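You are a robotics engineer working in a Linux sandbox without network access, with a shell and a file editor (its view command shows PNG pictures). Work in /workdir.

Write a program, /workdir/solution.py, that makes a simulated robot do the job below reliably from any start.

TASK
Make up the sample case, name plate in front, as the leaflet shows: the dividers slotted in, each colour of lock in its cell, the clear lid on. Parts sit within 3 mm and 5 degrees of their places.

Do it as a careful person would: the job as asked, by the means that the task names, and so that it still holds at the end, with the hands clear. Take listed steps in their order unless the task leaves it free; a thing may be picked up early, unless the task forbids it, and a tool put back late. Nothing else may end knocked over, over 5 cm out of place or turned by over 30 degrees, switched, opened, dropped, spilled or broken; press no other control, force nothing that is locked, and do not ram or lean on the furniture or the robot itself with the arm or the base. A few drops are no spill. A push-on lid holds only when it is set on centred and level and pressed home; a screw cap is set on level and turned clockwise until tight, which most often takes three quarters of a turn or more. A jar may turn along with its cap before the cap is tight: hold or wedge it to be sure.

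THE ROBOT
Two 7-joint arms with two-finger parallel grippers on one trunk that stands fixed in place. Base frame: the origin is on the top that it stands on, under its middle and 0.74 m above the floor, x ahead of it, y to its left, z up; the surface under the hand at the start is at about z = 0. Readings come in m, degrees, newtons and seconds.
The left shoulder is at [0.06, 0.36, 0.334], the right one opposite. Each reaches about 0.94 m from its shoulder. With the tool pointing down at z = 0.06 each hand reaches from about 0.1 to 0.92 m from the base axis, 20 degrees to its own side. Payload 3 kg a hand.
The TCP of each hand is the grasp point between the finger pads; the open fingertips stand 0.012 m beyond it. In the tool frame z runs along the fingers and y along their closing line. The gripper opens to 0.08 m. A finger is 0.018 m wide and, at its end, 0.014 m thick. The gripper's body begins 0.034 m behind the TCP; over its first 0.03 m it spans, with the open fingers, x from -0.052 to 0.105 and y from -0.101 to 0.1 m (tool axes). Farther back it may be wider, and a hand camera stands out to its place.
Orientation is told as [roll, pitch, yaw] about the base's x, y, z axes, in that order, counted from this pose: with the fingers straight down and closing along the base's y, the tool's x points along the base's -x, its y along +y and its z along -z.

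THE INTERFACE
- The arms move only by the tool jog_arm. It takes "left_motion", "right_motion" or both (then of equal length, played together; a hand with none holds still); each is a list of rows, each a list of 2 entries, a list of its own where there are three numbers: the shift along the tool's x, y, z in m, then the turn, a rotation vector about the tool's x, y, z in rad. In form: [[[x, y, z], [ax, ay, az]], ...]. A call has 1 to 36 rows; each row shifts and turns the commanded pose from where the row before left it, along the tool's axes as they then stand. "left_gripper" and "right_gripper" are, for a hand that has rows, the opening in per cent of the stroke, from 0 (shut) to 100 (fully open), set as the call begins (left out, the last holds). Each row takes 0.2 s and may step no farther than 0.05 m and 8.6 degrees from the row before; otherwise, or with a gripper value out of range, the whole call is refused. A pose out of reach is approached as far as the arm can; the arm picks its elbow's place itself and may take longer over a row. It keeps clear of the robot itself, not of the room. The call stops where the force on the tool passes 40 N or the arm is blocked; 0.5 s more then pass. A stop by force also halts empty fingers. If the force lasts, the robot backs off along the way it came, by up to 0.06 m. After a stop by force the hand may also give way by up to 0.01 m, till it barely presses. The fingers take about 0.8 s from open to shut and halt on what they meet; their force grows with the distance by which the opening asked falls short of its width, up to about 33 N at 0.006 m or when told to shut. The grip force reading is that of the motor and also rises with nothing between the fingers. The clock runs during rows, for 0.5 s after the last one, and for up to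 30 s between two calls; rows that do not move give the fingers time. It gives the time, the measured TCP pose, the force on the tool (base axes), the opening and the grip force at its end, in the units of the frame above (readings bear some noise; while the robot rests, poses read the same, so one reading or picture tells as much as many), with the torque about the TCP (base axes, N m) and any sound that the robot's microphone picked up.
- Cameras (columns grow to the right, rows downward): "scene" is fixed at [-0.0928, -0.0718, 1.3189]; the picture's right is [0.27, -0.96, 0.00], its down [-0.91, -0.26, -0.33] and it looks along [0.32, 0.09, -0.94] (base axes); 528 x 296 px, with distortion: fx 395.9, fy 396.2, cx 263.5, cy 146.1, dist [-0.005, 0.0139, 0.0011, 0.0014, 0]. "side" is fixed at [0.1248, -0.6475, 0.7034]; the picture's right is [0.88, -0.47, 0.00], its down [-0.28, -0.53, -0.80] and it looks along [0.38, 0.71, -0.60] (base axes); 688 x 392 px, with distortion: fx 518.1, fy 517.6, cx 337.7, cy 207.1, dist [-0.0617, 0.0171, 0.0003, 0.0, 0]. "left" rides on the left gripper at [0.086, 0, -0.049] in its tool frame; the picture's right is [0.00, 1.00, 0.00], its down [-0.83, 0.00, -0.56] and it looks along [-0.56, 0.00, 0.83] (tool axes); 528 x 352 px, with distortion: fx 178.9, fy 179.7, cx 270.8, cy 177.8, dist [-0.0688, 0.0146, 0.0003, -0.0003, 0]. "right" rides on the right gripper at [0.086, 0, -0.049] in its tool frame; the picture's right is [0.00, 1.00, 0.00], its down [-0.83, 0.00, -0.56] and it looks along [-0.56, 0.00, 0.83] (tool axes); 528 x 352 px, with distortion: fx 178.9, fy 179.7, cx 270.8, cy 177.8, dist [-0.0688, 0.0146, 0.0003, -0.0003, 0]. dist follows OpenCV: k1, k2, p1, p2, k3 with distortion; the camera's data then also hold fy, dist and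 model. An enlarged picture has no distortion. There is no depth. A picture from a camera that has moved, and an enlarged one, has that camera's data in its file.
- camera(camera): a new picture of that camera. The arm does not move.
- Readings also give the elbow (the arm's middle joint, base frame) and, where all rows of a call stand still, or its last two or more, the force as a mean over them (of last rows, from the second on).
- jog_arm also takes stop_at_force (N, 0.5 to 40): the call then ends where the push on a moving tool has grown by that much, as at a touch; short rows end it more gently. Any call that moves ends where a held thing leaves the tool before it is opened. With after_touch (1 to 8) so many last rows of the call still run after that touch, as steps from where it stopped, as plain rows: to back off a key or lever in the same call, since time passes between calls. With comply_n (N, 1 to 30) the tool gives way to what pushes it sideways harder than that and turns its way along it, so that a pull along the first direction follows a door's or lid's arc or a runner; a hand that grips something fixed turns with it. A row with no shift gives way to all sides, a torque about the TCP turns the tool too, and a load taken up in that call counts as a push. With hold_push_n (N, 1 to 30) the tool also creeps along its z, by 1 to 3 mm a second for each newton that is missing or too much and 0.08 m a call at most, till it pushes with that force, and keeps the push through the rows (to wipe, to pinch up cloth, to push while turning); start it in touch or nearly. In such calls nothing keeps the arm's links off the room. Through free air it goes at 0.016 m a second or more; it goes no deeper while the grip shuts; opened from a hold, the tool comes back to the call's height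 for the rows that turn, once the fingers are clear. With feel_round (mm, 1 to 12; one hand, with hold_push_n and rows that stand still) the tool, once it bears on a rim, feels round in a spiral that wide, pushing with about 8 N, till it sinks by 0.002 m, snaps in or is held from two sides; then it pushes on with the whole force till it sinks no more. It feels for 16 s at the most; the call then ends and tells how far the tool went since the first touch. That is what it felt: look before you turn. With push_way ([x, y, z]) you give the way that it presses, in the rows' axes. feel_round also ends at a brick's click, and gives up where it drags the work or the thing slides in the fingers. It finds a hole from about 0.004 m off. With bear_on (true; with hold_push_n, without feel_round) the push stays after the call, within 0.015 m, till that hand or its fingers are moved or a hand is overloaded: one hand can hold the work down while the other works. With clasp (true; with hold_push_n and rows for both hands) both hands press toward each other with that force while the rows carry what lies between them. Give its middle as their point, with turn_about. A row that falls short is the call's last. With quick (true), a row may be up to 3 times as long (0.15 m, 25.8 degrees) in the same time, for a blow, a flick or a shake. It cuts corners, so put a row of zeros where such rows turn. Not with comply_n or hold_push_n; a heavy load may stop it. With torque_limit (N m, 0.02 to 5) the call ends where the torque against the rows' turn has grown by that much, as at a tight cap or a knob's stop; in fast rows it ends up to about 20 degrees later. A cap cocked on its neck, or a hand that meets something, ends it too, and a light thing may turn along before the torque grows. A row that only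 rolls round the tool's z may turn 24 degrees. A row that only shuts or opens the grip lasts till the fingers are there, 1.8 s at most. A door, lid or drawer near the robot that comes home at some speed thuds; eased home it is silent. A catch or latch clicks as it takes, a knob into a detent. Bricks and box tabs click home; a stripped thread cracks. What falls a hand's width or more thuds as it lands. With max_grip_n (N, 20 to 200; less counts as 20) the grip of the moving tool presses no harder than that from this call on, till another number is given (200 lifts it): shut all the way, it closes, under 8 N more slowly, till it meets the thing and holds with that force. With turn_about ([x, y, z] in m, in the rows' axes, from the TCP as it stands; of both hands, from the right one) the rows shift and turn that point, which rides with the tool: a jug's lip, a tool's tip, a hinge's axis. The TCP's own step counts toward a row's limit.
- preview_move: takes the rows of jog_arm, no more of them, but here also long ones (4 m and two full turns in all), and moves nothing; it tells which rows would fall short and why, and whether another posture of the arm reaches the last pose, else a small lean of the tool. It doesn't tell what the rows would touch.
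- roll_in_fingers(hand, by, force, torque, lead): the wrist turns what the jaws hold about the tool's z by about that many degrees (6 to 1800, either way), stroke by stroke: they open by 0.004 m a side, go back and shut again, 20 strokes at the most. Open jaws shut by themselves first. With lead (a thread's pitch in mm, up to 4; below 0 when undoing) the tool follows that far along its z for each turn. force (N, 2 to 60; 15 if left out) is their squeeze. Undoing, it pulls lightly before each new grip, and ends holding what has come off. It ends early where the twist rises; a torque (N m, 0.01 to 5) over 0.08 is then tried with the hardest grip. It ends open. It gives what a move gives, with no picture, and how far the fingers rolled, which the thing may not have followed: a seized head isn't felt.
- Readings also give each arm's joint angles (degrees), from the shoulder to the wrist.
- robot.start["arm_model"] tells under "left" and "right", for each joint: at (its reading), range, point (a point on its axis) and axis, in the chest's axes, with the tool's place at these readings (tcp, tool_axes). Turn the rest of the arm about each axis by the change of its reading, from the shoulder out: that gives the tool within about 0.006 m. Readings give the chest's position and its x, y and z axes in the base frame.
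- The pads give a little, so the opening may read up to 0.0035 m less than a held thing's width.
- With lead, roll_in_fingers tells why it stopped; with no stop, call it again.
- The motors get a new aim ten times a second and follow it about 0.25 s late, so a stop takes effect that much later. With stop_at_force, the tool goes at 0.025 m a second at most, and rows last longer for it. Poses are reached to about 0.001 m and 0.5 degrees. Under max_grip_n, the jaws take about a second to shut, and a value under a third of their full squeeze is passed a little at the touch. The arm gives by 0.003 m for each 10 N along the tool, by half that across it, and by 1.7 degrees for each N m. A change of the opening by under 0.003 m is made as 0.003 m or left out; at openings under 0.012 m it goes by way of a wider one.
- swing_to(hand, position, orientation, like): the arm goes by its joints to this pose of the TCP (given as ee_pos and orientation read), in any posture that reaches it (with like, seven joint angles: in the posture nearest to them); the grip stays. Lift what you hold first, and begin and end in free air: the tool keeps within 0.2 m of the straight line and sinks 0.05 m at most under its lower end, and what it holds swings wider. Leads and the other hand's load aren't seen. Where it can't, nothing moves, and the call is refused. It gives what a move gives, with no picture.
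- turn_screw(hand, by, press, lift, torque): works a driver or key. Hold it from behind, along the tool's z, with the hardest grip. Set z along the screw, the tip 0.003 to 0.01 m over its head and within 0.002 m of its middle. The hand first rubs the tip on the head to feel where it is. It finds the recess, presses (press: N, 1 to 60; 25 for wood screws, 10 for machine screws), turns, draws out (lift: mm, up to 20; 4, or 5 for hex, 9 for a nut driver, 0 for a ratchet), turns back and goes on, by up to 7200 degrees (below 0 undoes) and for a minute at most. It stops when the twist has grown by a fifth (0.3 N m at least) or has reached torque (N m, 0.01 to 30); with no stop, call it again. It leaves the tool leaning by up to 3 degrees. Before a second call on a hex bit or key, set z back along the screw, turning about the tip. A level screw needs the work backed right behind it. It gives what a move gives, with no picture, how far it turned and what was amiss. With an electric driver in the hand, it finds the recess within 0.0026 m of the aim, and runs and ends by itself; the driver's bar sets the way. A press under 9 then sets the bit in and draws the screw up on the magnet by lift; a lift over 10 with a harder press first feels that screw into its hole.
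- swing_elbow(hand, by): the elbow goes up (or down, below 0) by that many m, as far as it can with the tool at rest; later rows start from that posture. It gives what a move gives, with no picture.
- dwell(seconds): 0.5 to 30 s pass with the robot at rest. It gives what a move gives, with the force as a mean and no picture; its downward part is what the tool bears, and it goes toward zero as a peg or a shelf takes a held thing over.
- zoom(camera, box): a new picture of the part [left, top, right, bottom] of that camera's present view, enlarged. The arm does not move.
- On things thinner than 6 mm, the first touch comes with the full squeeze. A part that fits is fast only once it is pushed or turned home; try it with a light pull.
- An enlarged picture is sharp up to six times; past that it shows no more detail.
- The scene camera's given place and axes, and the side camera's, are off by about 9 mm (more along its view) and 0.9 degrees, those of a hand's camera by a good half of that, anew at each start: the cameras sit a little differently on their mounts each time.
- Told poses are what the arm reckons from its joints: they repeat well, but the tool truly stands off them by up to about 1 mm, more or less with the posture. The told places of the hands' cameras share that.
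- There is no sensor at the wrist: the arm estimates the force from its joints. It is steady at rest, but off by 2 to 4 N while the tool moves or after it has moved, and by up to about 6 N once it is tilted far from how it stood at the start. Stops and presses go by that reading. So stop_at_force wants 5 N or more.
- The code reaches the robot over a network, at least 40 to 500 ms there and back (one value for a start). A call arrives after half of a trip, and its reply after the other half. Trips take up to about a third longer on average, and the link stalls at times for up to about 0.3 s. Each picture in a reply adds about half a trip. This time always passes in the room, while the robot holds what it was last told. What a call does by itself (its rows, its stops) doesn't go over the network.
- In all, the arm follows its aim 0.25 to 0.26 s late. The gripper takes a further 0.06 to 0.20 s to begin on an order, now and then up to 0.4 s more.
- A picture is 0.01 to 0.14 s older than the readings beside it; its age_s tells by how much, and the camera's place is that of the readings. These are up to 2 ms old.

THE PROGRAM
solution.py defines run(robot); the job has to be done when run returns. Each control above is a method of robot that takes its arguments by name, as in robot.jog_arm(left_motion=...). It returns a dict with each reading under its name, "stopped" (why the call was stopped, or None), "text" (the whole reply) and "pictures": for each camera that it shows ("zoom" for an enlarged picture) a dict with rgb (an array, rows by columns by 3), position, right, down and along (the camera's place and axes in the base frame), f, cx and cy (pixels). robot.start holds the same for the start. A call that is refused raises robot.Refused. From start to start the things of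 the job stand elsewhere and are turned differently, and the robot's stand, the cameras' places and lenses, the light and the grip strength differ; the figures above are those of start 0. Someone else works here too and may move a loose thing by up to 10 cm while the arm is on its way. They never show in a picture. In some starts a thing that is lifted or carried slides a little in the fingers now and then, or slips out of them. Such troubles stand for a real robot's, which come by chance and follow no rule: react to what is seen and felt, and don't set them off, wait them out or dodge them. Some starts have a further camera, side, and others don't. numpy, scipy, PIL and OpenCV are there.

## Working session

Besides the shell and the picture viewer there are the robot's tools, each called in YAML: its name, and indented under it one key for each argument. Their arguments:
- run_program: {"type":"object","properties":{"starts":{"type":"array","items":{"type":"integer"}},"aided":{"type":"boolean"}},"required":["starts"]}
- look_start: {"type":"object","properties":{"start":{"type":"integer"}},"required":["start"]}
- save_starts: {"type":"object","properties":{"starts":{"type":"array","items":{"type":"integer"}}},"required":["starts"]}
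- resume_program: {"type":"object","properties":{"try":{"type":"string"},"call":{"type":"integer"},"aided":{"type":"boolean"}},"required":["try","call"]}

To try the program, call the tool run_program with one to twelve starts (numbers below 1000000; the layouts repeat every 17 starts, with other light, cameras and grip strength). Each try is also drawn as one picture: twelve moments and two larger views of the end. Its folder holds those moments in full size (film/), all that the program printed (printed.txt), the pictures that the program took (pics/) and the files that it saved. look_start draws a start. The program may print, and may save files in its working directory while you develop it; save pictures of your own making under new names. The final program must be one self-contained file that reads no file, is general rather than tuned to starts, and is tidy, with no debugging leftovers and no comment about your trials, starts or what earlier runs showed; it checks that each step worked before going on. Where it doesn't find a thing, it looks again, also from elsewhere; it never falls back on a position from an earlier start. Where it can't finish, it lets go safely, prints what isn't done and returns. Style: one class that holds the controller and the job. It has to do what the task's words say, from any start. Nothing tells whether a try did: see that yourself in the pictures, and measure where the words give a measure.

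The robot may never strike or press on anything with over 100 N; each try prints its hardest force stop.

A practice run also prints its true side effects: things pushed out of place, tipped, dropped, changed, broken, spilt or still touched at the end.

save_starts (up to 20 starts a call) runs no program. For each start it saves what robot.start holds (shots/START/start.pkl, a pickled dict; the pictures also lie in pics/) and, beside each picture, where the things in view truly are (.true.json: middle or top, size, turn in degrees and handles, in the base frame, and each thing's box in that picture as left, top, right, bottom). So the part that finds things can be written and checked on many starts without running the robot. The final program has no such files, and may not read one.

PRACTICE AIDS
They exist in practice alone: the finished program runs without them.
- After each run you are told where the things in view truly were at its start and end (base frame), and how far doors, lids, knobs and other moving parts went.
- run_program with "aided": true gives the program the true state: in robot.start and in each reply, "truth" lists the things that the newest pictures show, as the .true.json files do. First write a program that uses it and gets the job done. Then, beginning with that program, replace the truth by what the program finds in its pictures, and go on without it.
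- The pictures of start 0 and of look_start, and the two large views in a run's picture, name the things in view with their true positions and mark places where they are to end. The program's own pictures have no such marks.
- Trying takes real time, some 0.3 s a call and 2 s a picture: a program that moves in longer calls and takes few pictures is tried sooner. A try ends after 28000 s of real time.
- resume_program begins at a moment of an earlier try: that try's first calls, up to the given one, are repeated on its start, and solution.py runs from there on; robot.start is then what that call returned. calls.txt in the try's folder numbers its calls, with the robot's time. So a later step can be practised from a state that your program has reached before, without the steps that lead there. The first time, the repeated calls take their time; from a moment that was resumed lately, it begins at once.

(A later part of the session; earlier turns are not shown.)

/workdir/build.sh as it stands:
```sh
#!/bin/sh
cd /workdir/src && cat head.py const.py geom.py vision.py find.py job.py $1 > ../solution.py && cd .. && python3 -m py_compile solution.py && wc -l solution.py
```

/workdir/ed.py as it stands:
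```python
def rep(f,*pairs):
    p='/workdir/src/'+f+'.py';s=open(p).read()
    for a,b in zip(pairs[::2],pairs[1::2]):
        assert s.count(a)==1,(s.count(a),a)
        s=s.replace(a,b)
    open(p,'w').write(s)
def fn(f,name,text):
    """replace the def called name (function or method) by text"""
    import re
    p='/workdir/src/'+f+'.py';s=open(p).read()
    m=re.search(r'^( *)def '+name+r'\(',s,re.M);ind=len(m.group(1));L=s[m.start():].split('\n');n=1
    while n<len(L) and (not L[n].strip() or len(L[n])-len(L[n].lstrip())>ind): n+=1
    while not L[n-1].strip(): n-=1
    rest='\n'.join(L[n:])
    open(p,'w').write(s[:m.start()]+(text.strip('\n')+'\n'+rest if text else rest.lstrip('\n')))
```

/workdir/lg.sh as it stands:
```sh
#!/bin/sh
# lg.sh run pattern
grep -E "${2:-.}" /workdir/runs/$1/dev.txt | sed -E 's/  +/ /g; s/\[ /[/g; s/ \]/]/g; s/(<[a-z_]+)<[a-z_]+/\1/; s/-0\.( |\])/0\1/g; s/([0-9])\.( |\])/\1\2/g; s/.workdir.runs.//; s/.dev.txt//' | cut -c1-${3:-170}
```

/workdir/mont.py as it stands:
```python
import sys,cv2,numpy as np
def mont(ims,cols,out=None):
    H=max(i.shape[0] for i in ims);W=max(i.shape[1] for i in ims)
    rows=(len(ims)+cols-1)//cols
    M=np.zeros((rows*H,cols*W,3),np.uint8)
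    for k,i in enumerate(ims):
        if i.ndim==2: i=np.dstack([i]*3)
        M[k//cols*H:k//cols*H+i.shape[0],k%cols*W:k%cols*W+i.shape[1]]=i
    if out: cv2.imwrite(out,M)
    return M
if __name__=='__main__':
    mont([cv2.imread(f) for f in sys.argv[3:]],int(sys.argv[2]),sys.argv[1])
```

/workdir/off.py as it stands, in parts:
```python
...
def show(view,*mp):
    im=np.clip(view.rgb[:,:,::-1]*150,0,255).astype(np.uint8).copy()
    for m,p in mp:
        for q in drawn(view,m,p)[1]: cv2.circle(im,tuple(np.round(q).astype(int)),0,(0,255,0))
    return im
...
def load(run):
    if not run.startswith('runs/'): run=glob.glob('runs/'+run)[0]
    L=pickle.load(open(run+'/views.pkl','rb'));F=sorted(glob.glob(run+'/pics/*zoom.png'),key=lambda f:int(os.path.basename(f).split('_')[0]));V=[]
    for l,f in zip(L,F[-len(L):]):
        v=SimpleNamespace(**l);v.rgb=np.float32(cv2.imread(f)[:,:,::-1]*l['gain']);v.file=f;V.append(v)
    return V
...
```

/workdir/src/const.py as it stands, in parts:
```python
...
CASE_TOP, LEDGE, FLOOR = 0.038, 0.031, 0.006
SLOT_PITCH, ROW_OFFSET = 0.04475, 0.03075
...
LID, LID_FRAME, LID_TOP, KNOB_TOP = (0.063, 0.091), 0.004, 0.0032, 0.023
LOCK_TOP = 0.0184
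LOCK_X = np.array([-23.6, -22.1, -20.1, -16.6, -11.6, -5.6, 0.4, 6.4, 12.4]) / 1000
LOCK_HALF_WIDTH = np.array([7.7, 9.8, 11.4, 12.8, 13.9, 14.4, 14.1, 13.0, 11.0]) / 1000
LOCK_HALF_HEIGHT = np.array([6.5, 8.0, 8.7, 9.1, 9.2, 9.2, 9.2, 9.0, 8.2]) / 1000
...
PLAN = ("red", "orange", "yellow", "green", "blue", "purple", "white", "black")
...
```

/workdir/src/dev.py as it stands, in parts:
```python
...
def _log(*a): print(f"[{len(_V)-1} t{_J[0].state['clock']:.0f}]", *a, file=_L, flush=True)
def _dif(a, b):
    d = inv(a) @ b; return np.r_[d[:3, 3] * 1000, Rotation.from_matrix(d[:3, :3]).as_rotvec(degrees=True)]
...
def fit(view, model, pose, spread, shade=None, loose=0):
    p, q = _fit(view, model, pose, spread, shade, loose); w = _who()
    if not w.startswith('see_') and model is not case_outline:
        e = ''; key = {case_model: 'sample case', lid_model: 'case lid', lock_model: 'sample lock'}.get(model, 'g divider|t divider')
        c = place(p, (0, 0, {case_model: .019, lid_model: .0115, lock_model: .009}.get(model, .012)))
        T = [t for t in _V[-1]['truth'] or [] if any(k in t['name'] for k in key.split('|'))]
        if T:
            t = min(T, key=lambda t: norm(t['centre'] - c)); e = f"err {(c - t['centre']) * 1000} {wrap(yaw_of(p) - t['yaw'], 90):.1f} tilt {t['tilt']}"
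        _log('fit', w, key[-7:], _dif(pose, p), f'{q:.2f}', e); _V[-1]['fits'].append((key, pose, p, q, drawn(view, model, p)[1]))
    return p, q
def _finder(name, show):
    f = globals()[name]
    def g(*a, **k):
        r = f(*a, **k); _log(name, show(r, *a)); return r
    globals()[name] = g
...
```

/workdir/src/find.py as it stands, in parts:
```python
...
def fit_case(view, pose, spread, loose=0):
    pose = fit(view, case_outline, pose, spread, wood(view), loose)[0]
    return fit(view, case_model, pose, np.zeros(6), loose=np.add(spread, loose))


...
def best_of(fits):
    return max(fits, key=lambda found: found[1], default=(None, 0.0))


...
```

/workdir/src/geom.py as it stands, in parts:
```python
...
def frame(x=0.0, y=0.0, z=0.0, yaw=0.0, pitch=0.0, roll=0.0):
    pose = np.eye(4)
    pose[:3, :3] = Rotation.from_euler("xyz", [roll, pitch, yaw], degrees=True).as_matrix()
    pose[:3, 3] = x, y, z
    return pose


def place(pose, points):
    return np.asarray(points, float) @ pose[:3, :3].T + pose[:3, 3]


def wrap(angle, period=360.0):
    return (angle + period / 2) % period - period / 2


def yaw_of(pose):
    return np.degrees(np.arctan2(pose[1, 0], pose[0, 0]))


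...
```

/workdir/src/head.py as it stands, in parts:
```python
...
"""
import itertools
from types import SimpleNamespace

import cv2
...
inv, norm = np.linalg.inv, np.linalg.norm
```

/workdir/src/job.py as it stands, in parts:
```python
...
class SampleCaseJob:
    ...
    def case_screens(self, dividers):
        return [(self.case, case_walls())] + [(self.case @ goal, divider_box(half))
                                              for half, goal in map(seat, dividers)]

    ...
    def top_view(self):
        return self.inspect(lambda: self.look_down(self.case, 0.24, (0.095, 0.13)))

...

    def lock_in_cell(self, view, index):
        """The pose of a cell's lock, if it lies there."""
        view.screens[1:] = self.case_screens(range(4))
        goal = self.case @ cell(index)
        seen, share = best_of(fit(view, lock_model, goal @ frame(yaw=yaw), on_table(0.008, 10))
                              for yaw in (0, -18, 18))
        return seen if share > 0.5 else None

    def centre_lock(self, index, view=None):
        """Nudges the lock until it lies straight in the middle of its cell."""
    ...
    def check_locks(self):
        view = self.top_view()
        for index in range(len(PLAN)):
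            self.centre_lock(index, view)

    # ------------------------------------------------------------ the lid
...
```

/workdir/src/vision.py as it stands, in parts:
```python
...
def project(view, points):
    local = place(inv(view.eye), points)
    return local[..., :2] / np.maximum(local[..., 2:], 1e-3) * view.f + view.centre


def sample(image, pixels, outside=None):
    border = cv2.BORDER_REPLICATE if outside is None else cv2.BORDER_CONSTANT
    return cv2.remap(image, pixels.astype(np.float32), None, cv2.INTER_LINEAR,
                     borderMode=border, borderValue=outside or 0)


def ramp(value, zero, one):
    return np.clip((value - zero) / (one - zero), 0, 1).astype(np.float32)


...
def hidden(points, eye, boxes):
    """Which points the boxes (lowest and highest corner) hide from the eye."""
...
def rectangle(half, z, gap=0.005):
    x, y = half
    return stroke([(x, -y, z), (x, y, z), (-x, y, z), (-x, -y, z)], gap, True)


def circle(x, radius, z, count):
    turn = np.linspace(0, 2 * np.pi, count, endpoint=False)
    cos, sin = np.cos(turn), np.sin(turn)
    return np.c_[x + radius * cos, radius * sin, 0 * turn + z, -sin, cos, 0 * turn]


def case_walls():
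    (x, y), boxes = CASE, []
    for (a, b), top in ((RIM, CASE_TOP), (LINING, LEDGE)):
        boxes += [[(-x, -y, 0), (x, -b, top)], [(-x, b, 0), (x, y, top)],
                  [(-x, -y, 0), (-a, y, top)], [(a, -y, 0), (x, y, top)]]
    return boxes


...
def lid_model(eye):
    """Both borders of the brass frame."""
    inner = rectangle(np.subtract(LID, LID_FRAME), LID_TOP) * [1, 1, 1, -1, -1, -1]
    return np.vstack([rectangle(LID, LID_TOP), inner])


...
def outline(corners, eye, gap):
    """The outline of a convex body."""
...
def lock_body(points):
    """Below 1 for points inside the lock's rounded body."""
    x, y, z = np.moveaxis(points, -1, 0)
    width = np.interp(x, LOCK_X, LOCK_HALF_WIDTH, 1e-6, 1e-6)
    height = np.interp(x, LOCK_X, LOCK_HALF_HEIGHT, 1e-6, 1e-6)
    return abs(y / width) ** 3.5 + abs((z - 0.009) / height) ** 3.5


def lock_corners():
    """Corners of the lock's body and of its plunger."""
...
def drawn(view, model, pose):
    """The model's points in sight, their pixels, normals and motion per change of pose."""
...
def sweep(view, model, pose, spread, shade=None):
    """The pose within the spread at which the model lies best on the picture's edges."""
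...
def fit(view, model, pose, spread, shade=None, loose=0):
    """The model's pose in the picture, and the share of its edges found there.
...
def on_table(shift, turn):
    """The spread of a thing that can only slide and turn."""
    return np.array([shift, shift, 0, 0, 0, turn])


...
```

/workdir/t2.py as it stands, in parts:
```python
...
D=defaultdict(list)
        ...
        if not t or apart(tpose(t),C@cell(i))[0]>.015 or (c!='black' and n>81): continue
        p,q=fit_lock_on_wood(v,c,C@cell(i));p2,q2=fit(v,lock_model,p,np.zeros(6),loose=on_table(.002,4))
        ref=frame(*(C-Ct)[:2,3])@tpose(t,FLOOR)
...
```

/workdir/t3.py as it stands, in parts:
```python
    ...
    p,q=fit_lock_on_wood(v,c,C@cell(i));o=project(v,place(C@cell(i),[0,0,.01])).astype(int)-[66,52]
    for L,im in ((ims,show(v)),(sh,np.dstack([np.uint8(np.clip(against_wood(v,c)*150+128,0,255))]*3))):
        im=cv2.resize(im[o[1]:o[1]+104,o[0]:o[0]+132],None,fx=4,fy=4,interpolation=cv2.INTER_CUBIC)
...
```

View /workdir/v/a.png

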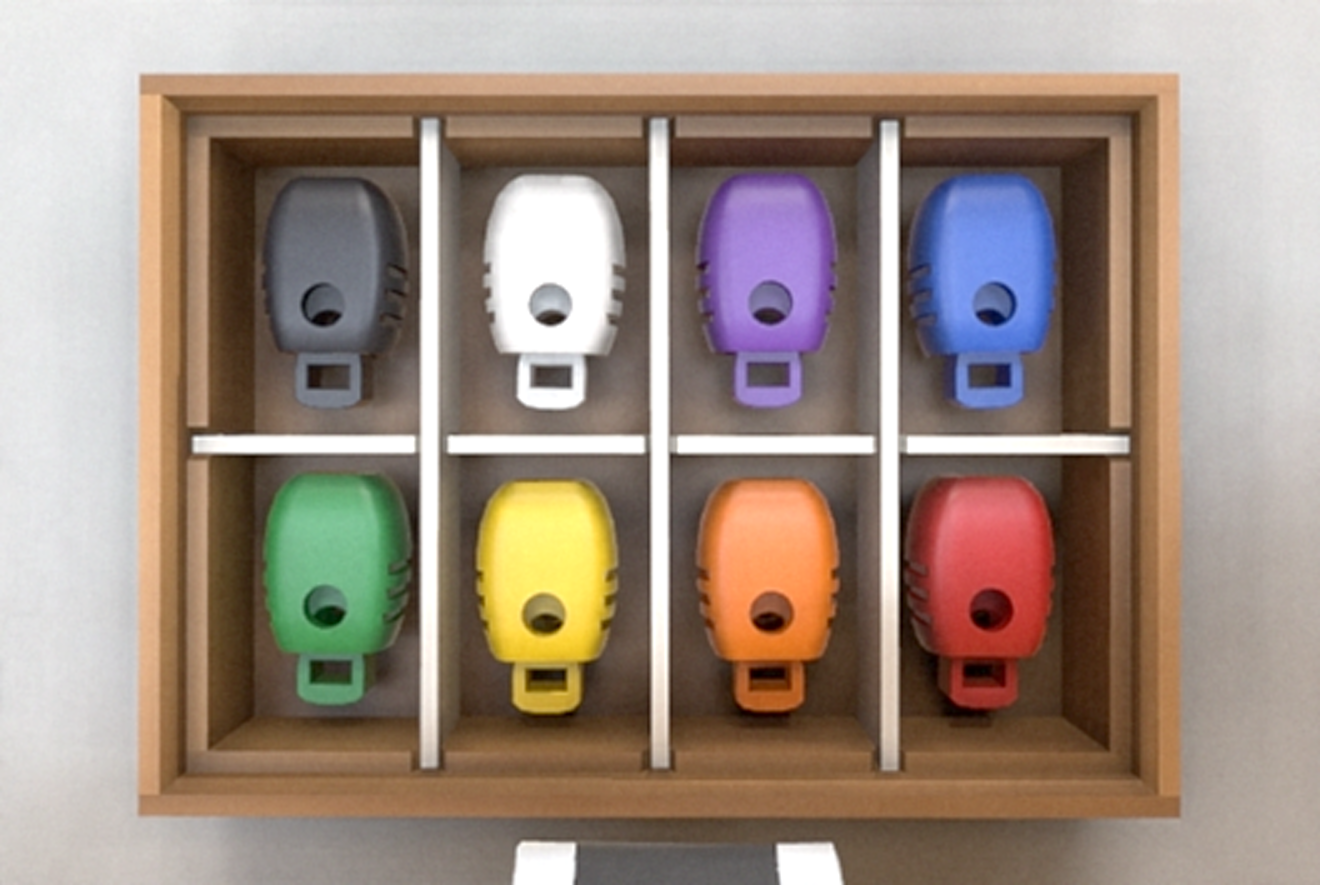

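```bash
cd /workdir && python3 - <<'E'
from ed import *
fn('vision','lock_model','''
def lock_model(eye, top_only=False):
    """The body's outline, the hole, the window, and the plunger's outline or upper face."""
    body, plunger = lock_corners()
    rim = outline(body, eye, 0.0025 if top_only else 0.0012)
    rim = rim[~hidden(rim[:, :3] * 2 - eye, eye, [[plunger.min(0), plunger.max(0)]])]
    window = reverse(rectangle((0.0025, 0.0044), 0.0142, 0.002)) + [0.0175, 0, 0, 0, 0, 0]
    nose = np.vstack([outline(plunger[plunger[:, 2] > 0.01 * top_only], eye, 0.0012), window])
    rays = (eye - nose[:, :3]) / norm(eye - nose[:, :3], axis=1)[:, None]
    passed = nose[:, None, :3] + rays[:, None] * np.linspace(-0.04, 0.04, 81)[:, None]
    hole = reverse(circle(0.003, 0.0045, 0.018, 20))
    return np.vstack([rim, nose[lock_body(passed).min(1) > 1], hole])


def lock_top(eye):
    return lock_model(eye, True)
''')
rep('vision','''    inner = rectangle(np.subtract(LID, LID_FRAME), LID_TOP) * [1, 1, 1, -1, -1, -1]
''','''    inner = reverse(rectangle(np.subtract(LID, LID_FRAME), LID_TOP))
''','''def case_walls():''','''def reverse(rows):
    return rows * [1, 1, 1, -1, -1, -1]


def case_walls():''')
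fn('find','against_wood','''
def against_floor(view, cell):
    """A shade that rises from the colour in a cell's corners to that in its middle."""
    x, y = np.meshgrid(*[np.linspace(-0.002, 0.002, 5)] * 2)

    def colour(spots, z):
        points = np.vstack([np.dstack([x + a, y + b, 0 * x + z]) for a, b in spots])
        return np.median(sample(view.rgb, project(view, place(cell, points))), (0, 1))

    floor = colour([(0.022, 0.013), (0.022, -0.013), (0.016, 0.015), (0.016, -0.015)], 0.004)
    way = colour([(-0.009, 0.002), (-0.009, -0.002)], LOCK_TOP) - floor
    weights = way - 0.8 * floor * (way @ floor) / (floor @ floor)
    return ramp((view.rgb - floor) @ weights, 0, way @ weights)
''')
fn('find','fit_lock_on_wood','''
def fit_lock_in_cell(view, cell):
    shade = against_floor(view, cell)
    guesses = [sweep(view, lock_top, cell @ frame(yaw=yaw), on_table(0.008, 10), shade)
               for yaw in (0, -18, 18)]
    return best_of(fit(view, lock_top, guess, on_table(0.001, 4), shade) for guess in guesses)
''')
E
sed -i 's/fit_lock_on_wood(v,c,C@cell(i))/fit_lock_in_cell(v,C@cell(i))/; s/fit(v,lock_model,p/fit(v,lock_top,p/' t2.py && time python3 t2.py 013_start0
```

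```text
[ 0.47  0.33 31.   -0.    0.   -0.02] 0.868421052631579
[ 0.85  0.86 31.   -0.    0.   -0.1 ] 0.8854625550660793
[ 0.52  0.37 31.   -0.    0.   -0.05] 0.9078947368421053
[-0.28  0.66 31.   -0.    0.   -0.15] 0.881578947368421
[ 0.26  0.44 31.   -0.    0.   -0.08] 0.8377192982456141
red 13 [ 0.38  0.46 -1.03  0.89  0.4   0.53 -1.32  0.79] [0.12 0.1  0.07 0.02 0.09 0.11 0.07 0.02] [0.86 0.75]
orange 12 [ 0.12  0.42 -0.78  0.92  0.19  0.63 -1.61  0.79] [0.06 0.06 0.2  0.02 0.05 0.08 0.19 0.06] [0.87 0.67]
yellow 10 [0.36 0.05 0.16 0.95 0.4  0.06 0.04 0.84] [0.07 0.25 0.13 0.03 0.09 0.26 0.21 0.05] [0.89 0.71]
green 8 [-0.24  0.52  0.21  0.92 -0.19  0.47  0.36  0.83] [0.17 0.1  0.07 0.02 0.18 0.16 0.24 0.03] [0.9  0.79]
blue 7 [ 0.83  0.38 -0.48  0.85  0.79  0.51 -1.    0.86] [0.22 0.26 0.11 0.02 0.22 0.29 0.27 0.03] [0.81 0.81]
purple 5 [ 0.4   0.6  -0.23  0.83  0.31  0.82 -1.12  0.88] [0.2  0.19 0.3  0.03 0.23 0.19 0.36 0.02] [0.79 0.86]
white 3 [ 0.    0.43  0.09  0.92 -0.02  0.46  0.04  0.86] [0.09 0.16 0.16 0.01 0.1  0.15 0.19 0.01] [0.91 0.84]
black 16 [ 0.1   0.17 -0.31  0.58  0.07  0.07  0.31  0.79] [0.32 0.6  1.67 0.03 0.31 0.64 1.56 0.09] [0.53 0.56]
real	0m21.445s
user	0m34.490s
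sys	0m1.776s
```

```bash
cd /workdir && cat >> t2.py <<'E'
if os.environ.get('C'): print(np.array(D[os.environ['C']]))
E
C=black python3 t2.py 013_start0 | tail -16; python3 - <<'E'
from off import *
V=load('013_start0');ims=[]
cell=lambda i:frame(ROW_OFFSET*(1 if i<4 else -1),SLOT_PITCH*(1.5-i%4),FLOOR)
for n in (80,84,95):
    v=V[n];C=fit_case(v,v.case,on_table(.008,3))[0]
    print([ (t['centre'],t['yaw']) for t in v.truth if 'black s' in t['name']])
    s=against_floor(v,C@cell(7));p,q=fit_lock_in_cell(v,C@cell(7))
    c=project(v,place(C@cell(7),(0,0,.01))).astype(int);cr=lambda im:cv2.resize(im[c[1]-60:c[1]+60,c[0]-50:c[0]+50],None,fx=2,fy=2,interpolation=0)
    ims+=[cr(show(v,(lock_top,p))),cr(np.dstack([np.uint8(s*255)]*3))]
cv2.imwrite('v/a.png',np.hstack(ims))
E
```

```text
[[ 0.25  0.5  -1.3   0.62  0.24  0.03  0.61  0.85]
 [ 0.55  0.07 -0.06  0.59  0.58 -0.01  0.48  0.87]
 [ 0.03  2.03 -5.07  0.53 -0.01  1.98 -4.56  0.56]
 [ 0.45  0.51 -0.15  0.59  0.4   0.36  0.66  0.84]
 [ 0.44  0.1   1.56  0.58  0.41  0.47  0.51  0.83]
 [ 0.21  0.65  1.38  0.58  0.16  1.04  0.08  0.83]
 [ 0.08  0.08  0.19  0.61  0.08  0.07  0.54  0.85]
 [ 0.64  0.1  -0.89  0.62  0.56 -0.45  1.5   0.82]
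 [-0.07 -0.49  0.13  0.61 -0.04 -0.7   1.19  0.82]
 [-0.14 -0.19  0.04  0.61 -0.17 -0.33  0.8   0.84]
 [-0.23  0.13  0.54  0.57 -0.32 -0.27  2.36  0.78]
 [-0.2  -0.31  1.15  0.58 -0.26 -0.3   1.4   0.81]
 [-0.33 -0.26  0.19  0.6  -0.34 -0.27  0.31  0.79]
 [-0.37 -0.37  0.83  0.58 -0.39 -0.38  1.19  0.79]
 [-0.1   0.59 -3.32  0.53 -0.09  0.2  -2.16  0.56]
 [ 0.39 -0.37 -0.16  0.57  0.34 -0.36  0.03  0.81]]
[([0.249, -0.132, 0.015], -87.0)]
[([0.245, -0.135, 0.015], -102.0)]
[([0.245, -0.136, 0.015], -104.0)]
```

View /workdir/v/a.png

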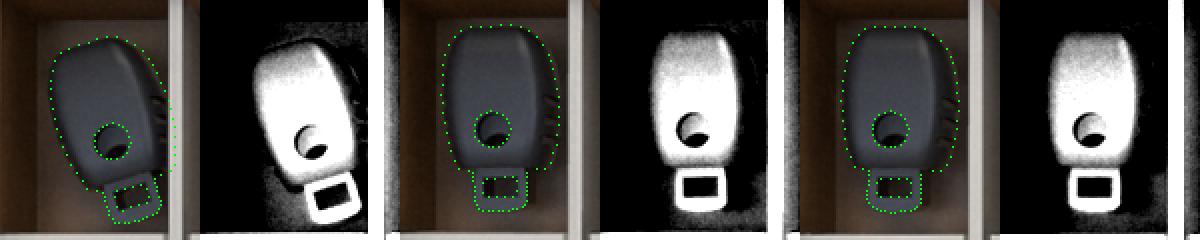

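```bash
cd /workdir && python3 - <<'E'
from ed import *
fn('vision','lock_top','')
fn('vision','lock_corners','''
def lock_corners(above):
    """Corners of the lock's body and plunger, above that share of their half height."""
    turn = np.linspace(0, 2 * np.pi, 28, endpoint=False)[:, None]
    up = np.maximum(np.sign(np.sin(turn)) * abs(np.sin(turn)) ** (2 / 3.5), above)
    out = np.sign(np.cos(turn)) * (1 - abs(up) ** 3.5) ** (1 / 3.5)
    body = np.dstack([LOCK_X + 0 * turn, LOCK_HALF_WIDTH * out, 0.009 + LOCK_HALF_HEIGHT * up])
    plunger = [(x, side * y, 0.009 + 0.0052 * z) for side in (1, -1) for z in (np.sign(above), 1)
               for x, y in ((0.01, 0.0068), (0.021, 0.0068), (0.023, 0.0055), (0.0237, 0.001))]
    return body.reshape(-1, 3), np.array(plunger)
''')
fn('vision','lock_model','''
def lock_model(eye, above=-1.0):
    """The outlines of the lock's body and plunger, the plunger's window and the cord hole."""
    body, plunger = lock_corners(above)
    rim = outline(body, eye, 0.0012)
    rim = rim[~hidden(rim[:, :3] * 2 - eye, eye, [[plunger.min(0), plunger.max(0)]])]
    window = reverse(rectangle((0.0025, 0.0044), 0.0142, 0.002)) + [0.0175, 0, 0, 0, 0, 0]
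    nose = np.vstack([outline(plunger, eye, 0.0012), window])
    rays = (eye - nose[:, :3]) / norm(eye - nose[:, :3], axis=1)[:, None]
    passed = nose[:, None, :3] + rays[:, None] * np.linspace(-0.04, 0.04, 81)[:, None]
    hole = reverse(circle(0.003, 0.0045, 0.018, 20))
    return np.vstack([rim, nose[lock_body(passed).min(1) > 1], hole])
''')
fn('find','fit_lock_in_cell','''
def fit_lock_in_cell(view, cell):
    """Fits the lock's upper part only, since its flanks mirror the floor and fade into it."""
    shade = against_floor(view, cell)
    models = [partial(lock_model, above=above) for above in (0.75, 0.3, 0.6, 0.85)]
    guesses = [sweep(view, models[0], cell @ frame(yaw=yaw), on_table(0.008, 10), shade)
               for yaw in (0, -18, 18)]
    pose, _ = best_of(fit(view, models[0], guess, on_table(0.001, 4), shade) for guess in guesses)
    return best_of(fit(view, model, pose, on_table(0.001, 4), shade) for model in models)
''')
rep('head','import itertools\n','import itertools\nfrom functools import partial\n')
E
sed -i 's/fit(v,lock_top,p/fit(v,lock_model,p/' t2.py; time C=black python3 t2.py 013_start0 | tail -24
```

```text
red 13 [ 0.41  0.76 -1.8   0.93  0.45  0.53 -1.3   0.69] [0.13 0.1  0.05 0.03 0.09 0.13 0.1  0.03] [0.87 0.65]
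orange 12 [ 0.16  0.41 -0.76  0.88  0.26  0.64 -1.36  0.69] [0.04 0.14 0.33 0.04 0.04 0.13 0.35 0.07] [0.78 0.58]
yellow 10 [ 0.36  0.21 -0.43  0.91  0.44  0.05  0.01  0.72] [0.1  0.27 0.31 0.02 0.09 0.24 0.24 0.07] [0.85 0.57]
green 8 [-0.13  0.16  1.35  0.89 -0.14  0.45  0.56  0.71] [0.18 0.1  0.13 0.03 0.18 0.2  0.37 0.02] [0.81 0.68]
blue 7 [ 0.85  0.59 -0.9   0.96  0.77  0.53 -1.03  0.73] [0.23 0.25 0.17 0.02 0.23 0.29 0.32 0.02] [0.95 0.7 ]
purple 5 [ 0.41  0.73 -0.7   0.94  0.24  0.85 -1.11  0.82] [0.2  0.19 0.37 0.01 0.25 0.2  0.25 0.06] [0.93 0.72]
white 3 [ 0.01  0.38  0.36  0.92 -0.08  0.45 -0.27  0.77] [0.08 0.05 0.22 0.   0.1  0.13 0.04 0.01] [0.91 0.75]
black 16 [ 0.06 -0.04  0.41  0.61  0.1  -0.09  0.75  0.73] [0.31 0.55 0.79 0.04 0.32 0.45 0.64 0.03] [0.56 0.68]
[[ 0.13  0.14  0.    0.76  0.23  0.07  0.89  0.76]
 [ 0.45  0.32 -0.96  0.62  0.61 -0.02  0.56  0.78]
 [ 0.04  0.21  0.84  0.63 -0.02  0.13  1.6   0.74]
 [ 0.43  0.32  0.54  0.62  0.45  0.38  0.56  0.74]
 [ 0.39  0.86 -1.03  0.58  0.46  0.48  0.37  0.73]
 [ 0.14  1.39 -1.2   0.56  0.2   1.09 -0.03  0.76]
 [ 0.05 -0.15  1.04  0.6   0.12  0.07  0.37  0.76]
 [ 0.63 -0.2   0.17  0.63  0.55 -0.44  1.54  0.68]
 [-0.13 -0.76  1.18  0.61  0.   -0.68  0.97  0.71]
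 [-0.16 -0.45  0.95  0.62 -0.12 -0.32  0.66  0.74]
 [-0.25  0.    1.09  0.61 -0.35 -0.28  2.35  0.69]
 [-0.22 -0.29  1.07  0.6  -0.2  -0.23  0.81  0.76]
 [-0.35 -0.43  0.82  0.61 -0.32 -0.3  -0.01  0.7 ]
 [-0.44 -0.36  0.79  0.61 -0.36 -0.32  0.65  0.69]
 [-0.1  -0.76  1.09  0.57 -0.05 -0.71  0.84  0.76]
 [ 0.38 -0.43  0.12  0.56  0.38 -0.38 -0.21  0.74]]
real	0m30.337s
user	0m43.659s
sys	0m2.315s
```

```bash
cd /workdir && python3 - <<'E'
from ed import *
fn('job','lock_in_cell','''
    def lock_in_cell(self, view, index):
        """The pose of a cell's lock, if it lies there."""
        view.screens[1:] = self.case_screens(range(4))
        seen, share = fit_lock_in_cell(view, self.case @ cell(index))
        return seen if share > 0.45 else None
''')
rep('job','''        view = self.top_view()
        for index in range(len(PLAN)):
            self.centre_lock(index, view)
''','''        view = self.top_view()
        for index in range(len(PLAN)):
            self.centre_lock(index, view)
''')
rep('dev',"if not w.startswith('see_') and model is not case_outline:","if not w.startswith(('see_', 'lock_in_cell')) and model is not case_outline:",
"def _finder(name, show):","""_flic = fit_lock_in_cell
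def fit_lock_in_cell(view, cell):
    p, q = _flic(view, cell); c = place(p, (0, 0, .009)); e = ''; T = [t for t in _V[-1]['truth'] or [] if 'sample lock' in t['name']]
    if T: t = min(T, key=lambda t: norm(t['centre'] - c)); e = f"{t['name'][:3]} err {(c - t['centre']) * 1000} {wrap(yaw_of(p) - t['yaw'] - 90):.1f} tilt {t['tilt']}"
    _log('cell', _dif(cell, p)[[0, 1, 5]], f'{q:.2f}', e); _V[-1]['fits'].append(('sample lock', cell, p, q, drawn(view, lock_model, p)[1])); return p, q
def _finder(name, show):""")
E
./build.sh dev.py
```

```text
1399 solution.py
```

run_program:
  starts: [4,5,10,13,15,9]
  aided: true

```text
start 4: the program ran to its end; ended at 977 s after 448 calls; force stops 0; side effects: none; picture: runs/014_start4/film.png
truly, at the start (base frame, m): sample case middle [0.222, -0.012, 0.019], turned 103.0 degrees; long divider middle [0.446, 0.246, 0.017], turned -96.0 degrees; short divider middle [0.35, 0.256, 0.017], turned -96.0 degrees; short divider middle [0.382, 0.253, 0.017], turned -96.0 degrees; short divider middle [0.414, 0.249, 0.017], turned -96.0 degrees; red sample lock middle [0.445, 0.024, 0.009], turned -99.0 degrees; orange sample lock middle [0.379, -0.025, 0.009], turned -92.0 degrees; yellow sample lock middle [0.374, -0.163, 0.009], turned -88.0 degrees; green sample lock middle [0.383, 0.138, 0.009], turned -110.0 degrees; blue sample lock middle [0.274, -0.162, 0.009], turned -64.0 degrees; purple sample lock middle [0.384, -0.074, 0.009], turned -97.0 degrees; white sample lock middle [0.355, 0.065, 0.009], turned -104.0 degrees; black sample lock middle [0.45, 0.107, 0.009], turned -84.0 degrees; clear case lid middle [0.24, 0.259, 0.012], turned -93.0 degrees; lock leaflet middle [0.589, -0.37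, 0.133], turned -90.0 degrees; sample leaflet middle [0.598, 0.095, 0.133], turned -89.0 degrees
truly, at the end (base frame, m): sample case middle [0.221, -0.011, 0.019], turned -90.0 degrees; long divider middle [0.222, -0.011, 0.018], turned -91.0 degrees; short divider middle [0.223, 0.034, 0.018], turned 179.0 degrees; short divider middle [0.222, -0.01, 0.018], turned 179.0 degrees; short divider middle [0.221, -0.055, 0.018], turned 179.0 degrees; red sample lock middle [0.253, 0.056, 0.015], turned -90.0 degrees; orange sample lock middle [0.253, 0.011, 0.015], turned -91.0 degrees; yellow sample lock middle [0.252, -0.033, 0.015], turned -91.0 degrees; green sample lock middle [0.252, -0.078, 0.015], turned -91.0 degrees; blue sample lock middle [0.191, 0.057, 0.015], turned -90.0 degrees; purple sample lock middle [0.191, 0.012, 0.015], turned -90.0 degrees; white sample lock middle [0.19, -0.032, 0.015], turned -91.0 degrees; black sample lock middle [0.19, -0.078, 0.015], turned -89.0 degrees; clear case lid middle [0.221, -0.01, 0.042], turned -90.0 degrees; large plunger middle [0.44, -0.461, 0.023], turned -90.0 degrees; lock leaflet middle [0.589, -0.37, 0.133], turned -90.0 degrees
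slot in divider 1: the right hand does not get there
slot in divider 1: that divider is not in the rack
slot in divider 1: that divider is not in the rack
slot in divider 1: the divider is not where it was
lay in the white lock: the lock is not where it was
The case is made up.
13 worst mm 1.6 deg 1 tilt 0

start 5: the program ran to its end; ended at 174 s after 54 calls; force stops 0; side effects: none; picture: runs/014_start5/film.png
truly, at the start (base frame, m): sample case middle [0.265, -0.131, 0.019], turned -77.0 degrees; long divider middle [0.493, 0.192, 0.017], turned -82.0 degrees; short divider middle [0.398, 0.179, 0.017], turned -82.0 degrees; short divider middle [0.43, 0.183, 0.017], turned -82.0 degrees; short divider middle [0.462, 0.187, 0.017], turned -82.0 degrees; red sample lock middle [0.472, 0.07, 0.009], turned -90.0 degrees; orange sample lock middle [0.424, -0.116, 0.009], turned -94.0 degrees; yellow sample lock middle [0.503, -0.191, 0.009], turned -87.0 degrees; green sample lock middle [0.408, 0.056, 0.009], turned -87.0 degrees; blue sample lock middle [0.423, -0.199, 0.009], turned -59.0 degrees; purple sample lock middle [0.502, -0.084, 0.009], turned -91.0 degrees; white sample lock middle [0.431, -0.019, 0.009], turned -77.0 degrees; black sample lock middle [0.503, -0.005, 0.009], turned -96.0 degrees; clear case lid middle [0.258, 0.135, 0.012], turned -118.0 degrees; sample leaflet middle [0.639, 0.01, 0.133], turned -90.0 degrees; large spring middle [0.43, -0.333, 0.021], turned -90.0 degrees
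truly, at the end (base frame, m): sample case middle [0.265, -0.131, 0.019], turned -77.0 degrees; long divider middle [0.493, 0.192, 0.017], turned -82.0 degrees; short divider middle [0.398, 0.179, 0.017], turned -82.0 degrees; short divider middle [0.43, 0.183, 0.017], turned -82.0 degrees; short divider middle [0.462, 0.187, 0.017], turned -82.0 degrees; red sample lock middle [0.472, 0.07, 0.009], turned -90.0 degrees; orange sample lock middle [0.424, -0.116, 0.009], turned -94.0 degrees; yellow sample lock middle [0.503, -0.191, 0.009], turned -87.0 degrees; green sample lock middle [0.408, 0.056, 0.009], turned -87.0 degrees; blue sample lock middle [0.423, -0.199, 0.009], turned -59.0 degrees; purple sample lock middle [0.502, -0.084, 0.009], turned -91.0 degrees; white sample lock middle [0.431, -0.019, 0.009], turned -77.0 degrees; black sample lock middle [0.503, -0.005, 0.009], turned -96.0 degrees; clear case lid middle [0.258, 0.135, 0.012], turned -118.0 degrees; large plunger middle [0.49, -0.515, 0.023], turned -90.0 degrees; large plunger middle [0.49, -0.561, 0.023], turned -90.0 degrees
slot in divider 1: the divider is not where it was
slot in divider 1: the divider is not where it was
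slot in divider 1: the divider is not where it was
slot in divider 1: the divider is not where it was
slot in divider 1: the divider is not where it was
slot in divider 1: the divider is not where it was
Not done: slot in divider 1, slot in divider 2, slot in divider 3, slot in divider 4, lay in the red lock, lay in the orange lock, lay in the yellow lock, lay in the green lock, lay in the blue lock, lay in the purple lock, lay in the white lock, lay in the black lock, check the locks, put the lid on
13 worst mm 366.7 deg 85 tilt 0

start 10: the program ran to its end; ended at 496 s after 208 calls; force stops 0; side effects: none; picture: runs/014_start10/film.png
truly, at the start (base frame, m): sample case middle [0.236, -0.065, 0.019], turned -103.0 degrees; long divider middle [0.375, 0.194, 0.017], turned -107.0 degrees; short divider middle [0.283, 0.223, 0.017], turned -107.0 degrees; short divider middle [0.314, 0.213, 0.017], turned -107.0 degrees; short divider middle [0.345, 0.204, 0.017], turned -107.0 degrees; red sample lock middle [0.442, -0.021, 0.009], turned -81.0 degrees; orange sample lock middle [0.386, -0.07, 0.009], turned -92.0 degrees; yellow sample lock middle [0.488, -0.177, 0.009], turned -85.0 degrees; green sample lock middle [0.301, 0.102, 0.009], turned -103.0 degrees; blue sample lock middle [0.381, -0.191, 0.009], turned -101.0 degrees; purple sample lock middle [0.451, -0.119, 0.009], turned -96.0 degrees; white sample lock middle [0.371, 0.012, 0.009], turned -82.0 degrees; black sample lock middle [0.446, 0.089, 0.009], turned -85.0 degrees; clear case lid middle [0.122, 0.178, 0.012], turned -114.0 degrees; lock leaflet middle [0.589, -0.42, 0.133], turned -90.0 degrees; large plunger middle [0.44, -0.373, 0.023], turned -90.0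 degrees
truly, at the end (base frame, m): sample case middle [0.237, -0.065, 0.019], turned -103.0 degrees; long divider middle [0.237, -0.065, 0.018], turned -103.0 degrees; short divider middle [0.248, -0.021, 0.018], turned 167.0 degrees; short divider middle [0.238, -0.065, 0.018], turned 167.0 degrees; short divider middle [0.228, -0.109, 0.018], turned -13.0 degrees; red sample lock middle [0.282, -0.006, 0.015], turned -102.0 degrees; orange sample lock middle [0.272, -0.05, 0.015], turned -102.0 degrees; yellow sample lock middle [0.488, -0.177, 0.009], turned -85.0 degrees; green sample lock middle [0.301, 0.102, 0.009], turned -103.0 degrees; blue sample lock middle [0.381, -0.191, 0.009], turned -101.0 degrees; purple sample lock middle [0.451, -0.119, 0.009], turned -96.0 degrees; white sample lock middle [0.371, 0.012, 0.009], turned -82.0 degrees; black sample lock middle [0.446, 0.089, 0.009], turned -85.0 degrees; clear case lid middle [0.122, 0.178, 0.012], turned -114.0 degrees; large plunger middle [0.44, -0.511, 0.023], turned -90.0 degrees; lock leaflet middle [0.589, -0.42, 0.133], turned -90.0 degrees
slot in divider 3: the divider is not where it was
slot in divider 3: the divider is not where it was
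lay in the yellow lock: there is no room to take hold of the lock
lay in the yellow lock: there is no room to take hold of the lock
lay in the yellow lock: there is no room to take hold of the lock
lay in the yellow lock: there is no room to take hold of the lock
lay in the yellow lock: there is no room to take hold of the lock
lay in the yellow lock: there is no room to take hold of the lock
Not done: lay in the yellow lock, lay in the green lock, lay in the blue lock, lay in the purple lock, lay in the white lock, lay in the black lock, check the locks, put the lid on
13 worst mm 331.0 deg 21 tilt 0

start 13: the program ran to its end; ended at 971 s after 483 calls; force stops 0; side effects: none; picture: runs/014_start13/film.png
truly, at the start (base frame, m): sample case middle [0.271, 0.014, 0.019], turned -105.0 degrees; long divider middle [0.492, 0.288, 0.017], turned -89.0 degrees; short divider middle [0.396, 0.287, 0.017], turned -89.0 degrees; short divider middle [0.428, 0.287, 0.017], turned -89.0 degrees; short divider middle [0.46, 0.288, 0.017], turned -89.0 degrees; red sample lock middle [0.503, 0.083, 0.009], turned -84.0 degrees; orange sample lock middle [0.427, 0.017, 0.009], turned -98.0 degrees; yellow sample lock middle [0.415, -0.1, 0.009], turned -121.0 degrees; green sample lock middle [0.435, 0.156, 0.009], turned 93.0 degrees; blue sample lock middle [0.461, -0.04, 0.009], turned -84.0 degrees; purple sample lock middle [0.496, 0.024, 0.009], turned -89.0 degrees; white sample lock middle [0.436, 0.107, 0.009], turned -87.0 degrees; black sample lock middle [0.502, 0.138, 0.009], turned -98.0 degrees; clear case lid middle [0.239, 0.315, 0.012], turned -52.0 degrees; lock leaflet middle [0.639, -0.32, 0.133], turned -90.0 degrees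; divider holder middle [0.444, 0.287, 0.007], turned -89.0 degrees
truly, at the end (base frame, m): sample case middle [0.271, 0.016, 0.019], turned -105.0 degrees; long divider middle [0.271, 0.016, 0.018], turned -105.0 degrees; short divider middle [0.283, 0.06, 0.018], turned -15.0 degrees; short divider middle [0.271, 0.016, 0.018], turned -15.0 degrees; short divider middle [0.26, -0.027, 0.018], turned -15.0 degrees; red sample lock middle [0.318, 0.073, 0.015], turned -105.0 degrees; orange sample lock middle [0.307, 0.03, 0.015], turned -105.0 degrees; yellow sample lock middle [0.294, -0.014, 0.015], turned -105.0 degrees; green sample lock middle [0.283, -0.057, 0.015], turned -107.0 degrees; blue sample lock middle [0.26, 0.089, 0.015], turned -104.0 degrees; purple sample lock middle [0.246, 0.046, 0.015], turned -104.0 degrees; white sample lock middle [0.235, 0.003, 0.015], turned -105.0 degrees; black sample lock middle [0.223, -0.041, 0.015], turned -103.0 degrees; clear case lid middle [0.272, 0.017, 0.042], turned -105.0 degrees; return spring middle [0.46, -0.625, 0.023], turned -90.0 degrees; large plunger middle [0.49, -0.411, 0.023], turned -90.0 degrees
slot in divider 1: the right hand does not get there
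slot in divider 3: the divider is not where it was
slot in divider 3: the divider is not where it was
slot in divider 3: the divider is not where it was
slot in divider 3: the divider is not where it was
slot in divider 3: the divider is not where it was
lay in the blue lock: the fingertips met something above the lock
put the lid on: the right hand does not get there
put the lid on: the right hand does not get there
The case is made up.
13 worst mm 1.7 deg 2 tilt 0

start 15: the program ran to its end; ended at 996 s after 407 calls; force stops 0; side effects: none; picture: runs/014_start15/film.png
truly, at the start (base frame, m): sample case middle [0.295, 0.008, 0.019], turned -88.0 degrees; long divider middle [0.497, 0.321, 0.017], turned -87.0 degrees; short divider middle [0.401, 0.316, 0.017], turned -87.0 degrees; short divider middle [0.433, 0.318, 0.017], turned -87.0 degrees; short divider middle [0.465, 0.32, 0.017], turned -87.0 degrees; red sample lock middle [0.5, 0.081, 0.009], turned -86.0 degrees; orange sample lock middle [0.425, 0.018, 0.009], turned -84.0 degrees; yellow sample lock middle [0.503, -0.041, 0.009], turned -87.0 degrees; green sample lock middle [0.403, 0.191, 0.009], turned -85.0 degrees; blue sample lock middle [0.424, -0.061, 0.009], turned 32.0 degrees; purple sample lock middle [0.495, 0.009, 0.009], turned -103.0 degrees; white sample lock middle [0.428, 0.1, 0.009], turned -73.0 degrees; black sample lock middle [0.498, 0.186, 0.009], turned -97.0 degrees; clear case lid middle [0.268, 0.303, 0.012], turned -112.0 degrees; sample leaflet middle [0.639, 0.16, 0.133], turned -90.0 degrees; divider holder middle [0.449, 0.319, 0.007], turned -87.0 degrees
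truly, at the end (base frame, m): sample case middle [0.295, 0.008, 0.019], turned -88.0 degrees; long divider middle [0.296, 0.008, 0.018], turned -88.0 degrees; short divider middle [0.295, 0.053, 0.018], turned 2.0 degrees; short divider middle [0.296, 0.008, 0.018], turned 1.0 degrees; short divider middle [0.297, -0.037, 0.018], turned 1.0 degrees; red sample lock middle [0.325, 0.075, 0.015], turned -87.0 degrees; orange sample lock middle [0.325, 0.032, 0.015], turned -87.0 degrees; yellow sample lock middle [0.327, -0.014, 0.015], turned -89.0 degrees; green sample lock middle [0.329, -0.058, 0.015], turned -89.0 degrees; blue sample lock middle [0.263, 0.074, 0.015], turned -88.0 degrees; purple sample lock middle [0.263, 0.03, 0.015], turned -89.0 degrees; white sample lock middle [0.266, -0.015, 0.015], turned -88.0 degrees; black sample lock middle [0.266, -0.061, 0.015], turned -87.0 degrees; clear case lid middle [0.295, 0.008, 0.042], turned -88.0 degrees; return spring middle [0.46, -0.625, 0.023], turned -90.0 degrees; large plunger middle [0.49, -0.411, 0.023], turned -90.0 degrees
The case is made up.
13 worst mm 1.6 deg 1 tilt 0

start 9: the program ran to its end; ended at 762 s after 380 calls; force stops 0; side effects: none; picture: runs/014_start9/film.png
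truly, at the start (base frame, m): sample case middle [0.226, 0.009, 0.019], turned -85.0 degrees; long divider middle [0.459, 0.283, 0.017], turned -95.0 degrees; short divider middle [0.364, 0.292, 0.017], turned -95.0 degrees; short divider middle [0.396, 0.289, 0.017], turned -95.0 degrees; short divider middle [0.428, 0.286, 0.017], turned -95.0 degrees; red sample lock middle [0.444, 0.038, 0.009], turned -82.0 degrees; orange sample lock middle [0.308, -0.132, 0.009], turned -77.0 degrees; yellow sample lock middle [0.385, -0.032, 0.009], turned -74.0 degrees; green sample lock middle [0.38, 0.116, 0.009], turned -82.0 degrees; blue sample lock middle [0.418, -0.111, 0.009], turned -71.0 degrees; purple sample lock middle [0.453, -0.029, 0.009], turned -93.0 degrees; white sample lock middle [0.352, 0.046, 0.009], turned -97.0 degrees; black sample lock middle [0.39, 0.188, 0.009], turned -99.0 degrees; clear case lid middle [0.22, 0.251, 0.012], turned -108.0 degrees; sample leaflet middle [0.595, 0.103, 0.133], turned -89.0 degrees; divider holder middle [0.412, 0.288, 0.007], turned -95.0 degrees
truly, at the end (base frame, m): sample case middle [0.227, 0.009, 0.019], turned -85.0 degrees; long divider middle [0.228, 0.009, 0.018], turned -85.0 degrees; short divider middle [0.224, 0.054, 0.018], turned -175.0 degrees; short divider middle [0.228, 0.009, 0.018], turned -175.0 degrees; short divider middle [0.232, -0.035, 0.018], turned -176.0 degrees; red sample lock middle [0.252, 0.078, 0.015], turned -85.0 degrees; orange sample lock middle [0.256, 0.034, 0.015], turned -86.0 degrees; yellow sample lock middle [0.26, -0.01, 0.015], turned -85.0 degrees; green sample lock middle [0.264, -0.054, 0.015], turned -86.0 degrees; blue sample lock middle [0.191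, 0.074, 0.015], turned -85.0 degrees; purple sample lock middle [0.193, 0.029, 0.015], turned -85.0 degrees; white sample lock middle [0.198, -0.015, 0.015], turned -86.0 degrees; black sample lock middle [0.202, -0.06, 0.015], turned -84.0 degrees; clear case lid middle [0.227, 0.009, 0.042], turned -85.0 degrees; large plunger middle [0.44, -0.461, 0.023], turned -90.0 degrees; large plunger middle [0.44, -0.415, 0.023], turned -90.0 degrees
slot in divider 1: the right hand does not get there
slot in divider 1: the right hand was stopped: stopped in row 8 (right hand): the arm was blocked (hand on something outside); the commanded pose is now the measured one
slot in divider 1: the right hand was stopped: stopped in row 5 (right hand): the arm was blocked; the commanded pose is now the measured one
slot in divider 1: the right hand was stopped: stopped in row 3 (right hand): the arm was blocked; the commanded pose is now the measured one
The case is made up.
13 worst mm 1.9 deg 1 tilt 0
```

```bash
cd /workdir; for s in 4 9 13; do echo == $s; ./lg.sh 014_start$s 'STOP|TROUBLE|STEP|find_rack|grasp|SOUND' 200 | head -16; done; echo == 5; ./lg.sh 014_start5 'find_rack|take_div' 200 | head -6
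```

```text
== 4
[3 t26] STEP set up the left camera True
[7 t56] STEP set up the right camera True
[9 t70] find_rack [399.8 250.6 -6] 3.95
[9 t70] find_rack [159.7 34 -78] 0.98
[9 t70] STEP look over the table True
[10 t106] feel grasp<set_case -0.2 [0.6 0 -0.2 0.1 0 -0.1] [1.2, 0.6, 1.4]
[10 t108] grasp right [0.5 0 -0.2 0 0 -0.2] 0.0106 [44.5, 18.4, 8.3, 151.8, -14.6, 10.4, -35.8]
[11 t138] feel grasp<set_case 0.1 [0 -0.1 0.1 0.1 0 0] [1.0, -0.8, 1.9]
[11 t140] grasp right [-0.1 -0.1 0.2 0.2 0 0.2] 0.0096 [68.0, 11.6, -2.0, 167.0, 20.6, 1.2, 66.2]
[12 t164] feel grasp<set_case 0.6 [0.1 -0.1 0.6 0.1 0.1 -0.2] [1.3, 0.2, 1.0]
[12 t166] grasp right [-0.1 0 0.7 -0.2 0 0] 0.0097 [53.9, 15.2, 0.3, 158.0, -2.0, 6.8, 21.0]
[12 t179] TROUBLE RuntimeError('the right hand does not get there')
[13 t184] find_rack [191.7 40 -90] 0.00
[14 t188] find_rack [205.7 -10 0] 0.83
[14 t188] TROUBLE RuntimeError('that divider is not in the rack')
[15 t192] find_rack [251.7 62 0] 0.00
== 9
[3 t25] STEP set up the left camera True
[7 t54] STEP set up the right camera True
[9 t66] find_rack [413.2 288 -6] 4.00
[9 t66] find_rack [198.1 -54 3] 0.00
[9 t66] STEP look over the table True
[9 t92] TROUBLE RuntimeError('the right hand does not get there')
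[9 t92] STOP follow<travel stopped in row 8 (right hand): the arm was blocked (hand on something outside); the commanded pose is now the [0.5346, 0.0258, 0.3212] [0.2, 0.1, -0.8] 0.0
[9 t97] TROUBLE RuntimeError('the right hand was stopped: stopped in row 8 (right hand): the arm was blocked (hand on something outside); the commanded pose is now the measured one')
[9 t97] STOP follow<travel stopped in row 5 (right hand): the arm was blocked; the commanded pose is now the measured one [0.5577, -0.044, 0.323] [-0.3, 0.1, 0.2] 0.0
[9 t100] TROUBLE RuntimeError('the right hand was stopped: stopped in row 5 (right hand): the arm was blocked; the commanded pose is now the measured one')
[9 t100] STOP follow<travel stopped in row 3 (right hand): the arm was blocked; the commanded pose is now the measured one [0.5481, -0.0658, 0.3231] [-1.5, -1.2, -1.7] 0.0
[9 t104] TROUBLE RuntimeError('the right hand was stopped: stopped in row 3 (right hand): the arm was blocked; the commanded pose is now the measured one')
[10 t113] find_rack [411.2 288 -6] 3.98
[11 t130] feel grasp<take_divider -0.7 [0.1 0.5 -0.7 0.1 0.1 0.3] [0.6, 1.5, 0.0]
[11 t132] grasp right [0.2 0.4 -0.6 0.1 0.1 -0.2] 0.0024 [54.0, 55.8, 14.1, 80.8, -16.4, 45.5, -10.5]
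[12 t146] find_rack [368.1 290 -6] 3.98
== 13
[3 t25] STEP set up the left camera True
[7 t54] STEP set up the right camera True
[9 t65] find_rack [442.1 286.1 0] 4.00
[9 t65] find_rack [238.9 80 75] 0.00
[9 t65] STEP look over the table True
[9 t92] TROUBLE RuntimeError('the right hand does not get there')
[10 t102] find_rack [442.1 288.1 0] 3.99
[11 t114] feel grasp<take_divider -0.6 [-0.3 -0.3 -0.6 -0.1 -0.3 -0.1] [0.3, -1.4, -0.3]
[11 t116] grasp left [-0.4 -0.4 -0.8 -0.4 -0.1 0.2] 0.0026 [3.5, 16.3, 3.3, 162.1, -20.6, 2.1, -61.5]
[12 t128] find_rack [416.2 288.1 0] 4.00
[13 t141] feel grasp<take_divider -0.0 [-0.1 -0.4 0 0.2 0.3 0.2] [0.2, -1.4, 1.0]
[13 t142] grasp left [-0.1 -0.4 0.1 0.2 0.3 -0.3] 0.0022 [-12.9, 21.4, 14.4, 150.3, -32.2, 10.3, -56.9]
[15 t154] STOP follow<move stopped in row 13 (left hand): the force on the tool changed by as much as was asked; the commanded pose now l [0.2749, 0.0272, 0.0281] [0.3, -0.2, 0.6] 0.0022
[16 t166] STEP slot in divider 1 True
[17 t171] find_rack [418.2 288.1 0] 3.00
[18 t183] feel grasp<take_divider -0.2 [-0.2 0.7 -0.2 -0.1 0 -0.1] [-0.2, -0.8, -0.1]
== 5
[9 t63] find_rack [445.3 184.8 9] 3.96
[9 t63] find_rack [442.8 182.9 9] 3.97
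[10 t88] find_rack [446.8 184.9 9] 3.98
[11 t101] fit take_divider<draw_rack divider [0.3 -0.3 0 0 0 0.1] 0.69 err [0 -1 0] 0.1 tilt 0
[12 t107] find_rack [444.8 184.9 9] 3.97
[13 t114] fit take_divider<draw_rack divider [0.6 -0.6 0 0 0 -0.1] 0.67 err [0.1 -1.1 0] 0.1 tilt 0
```

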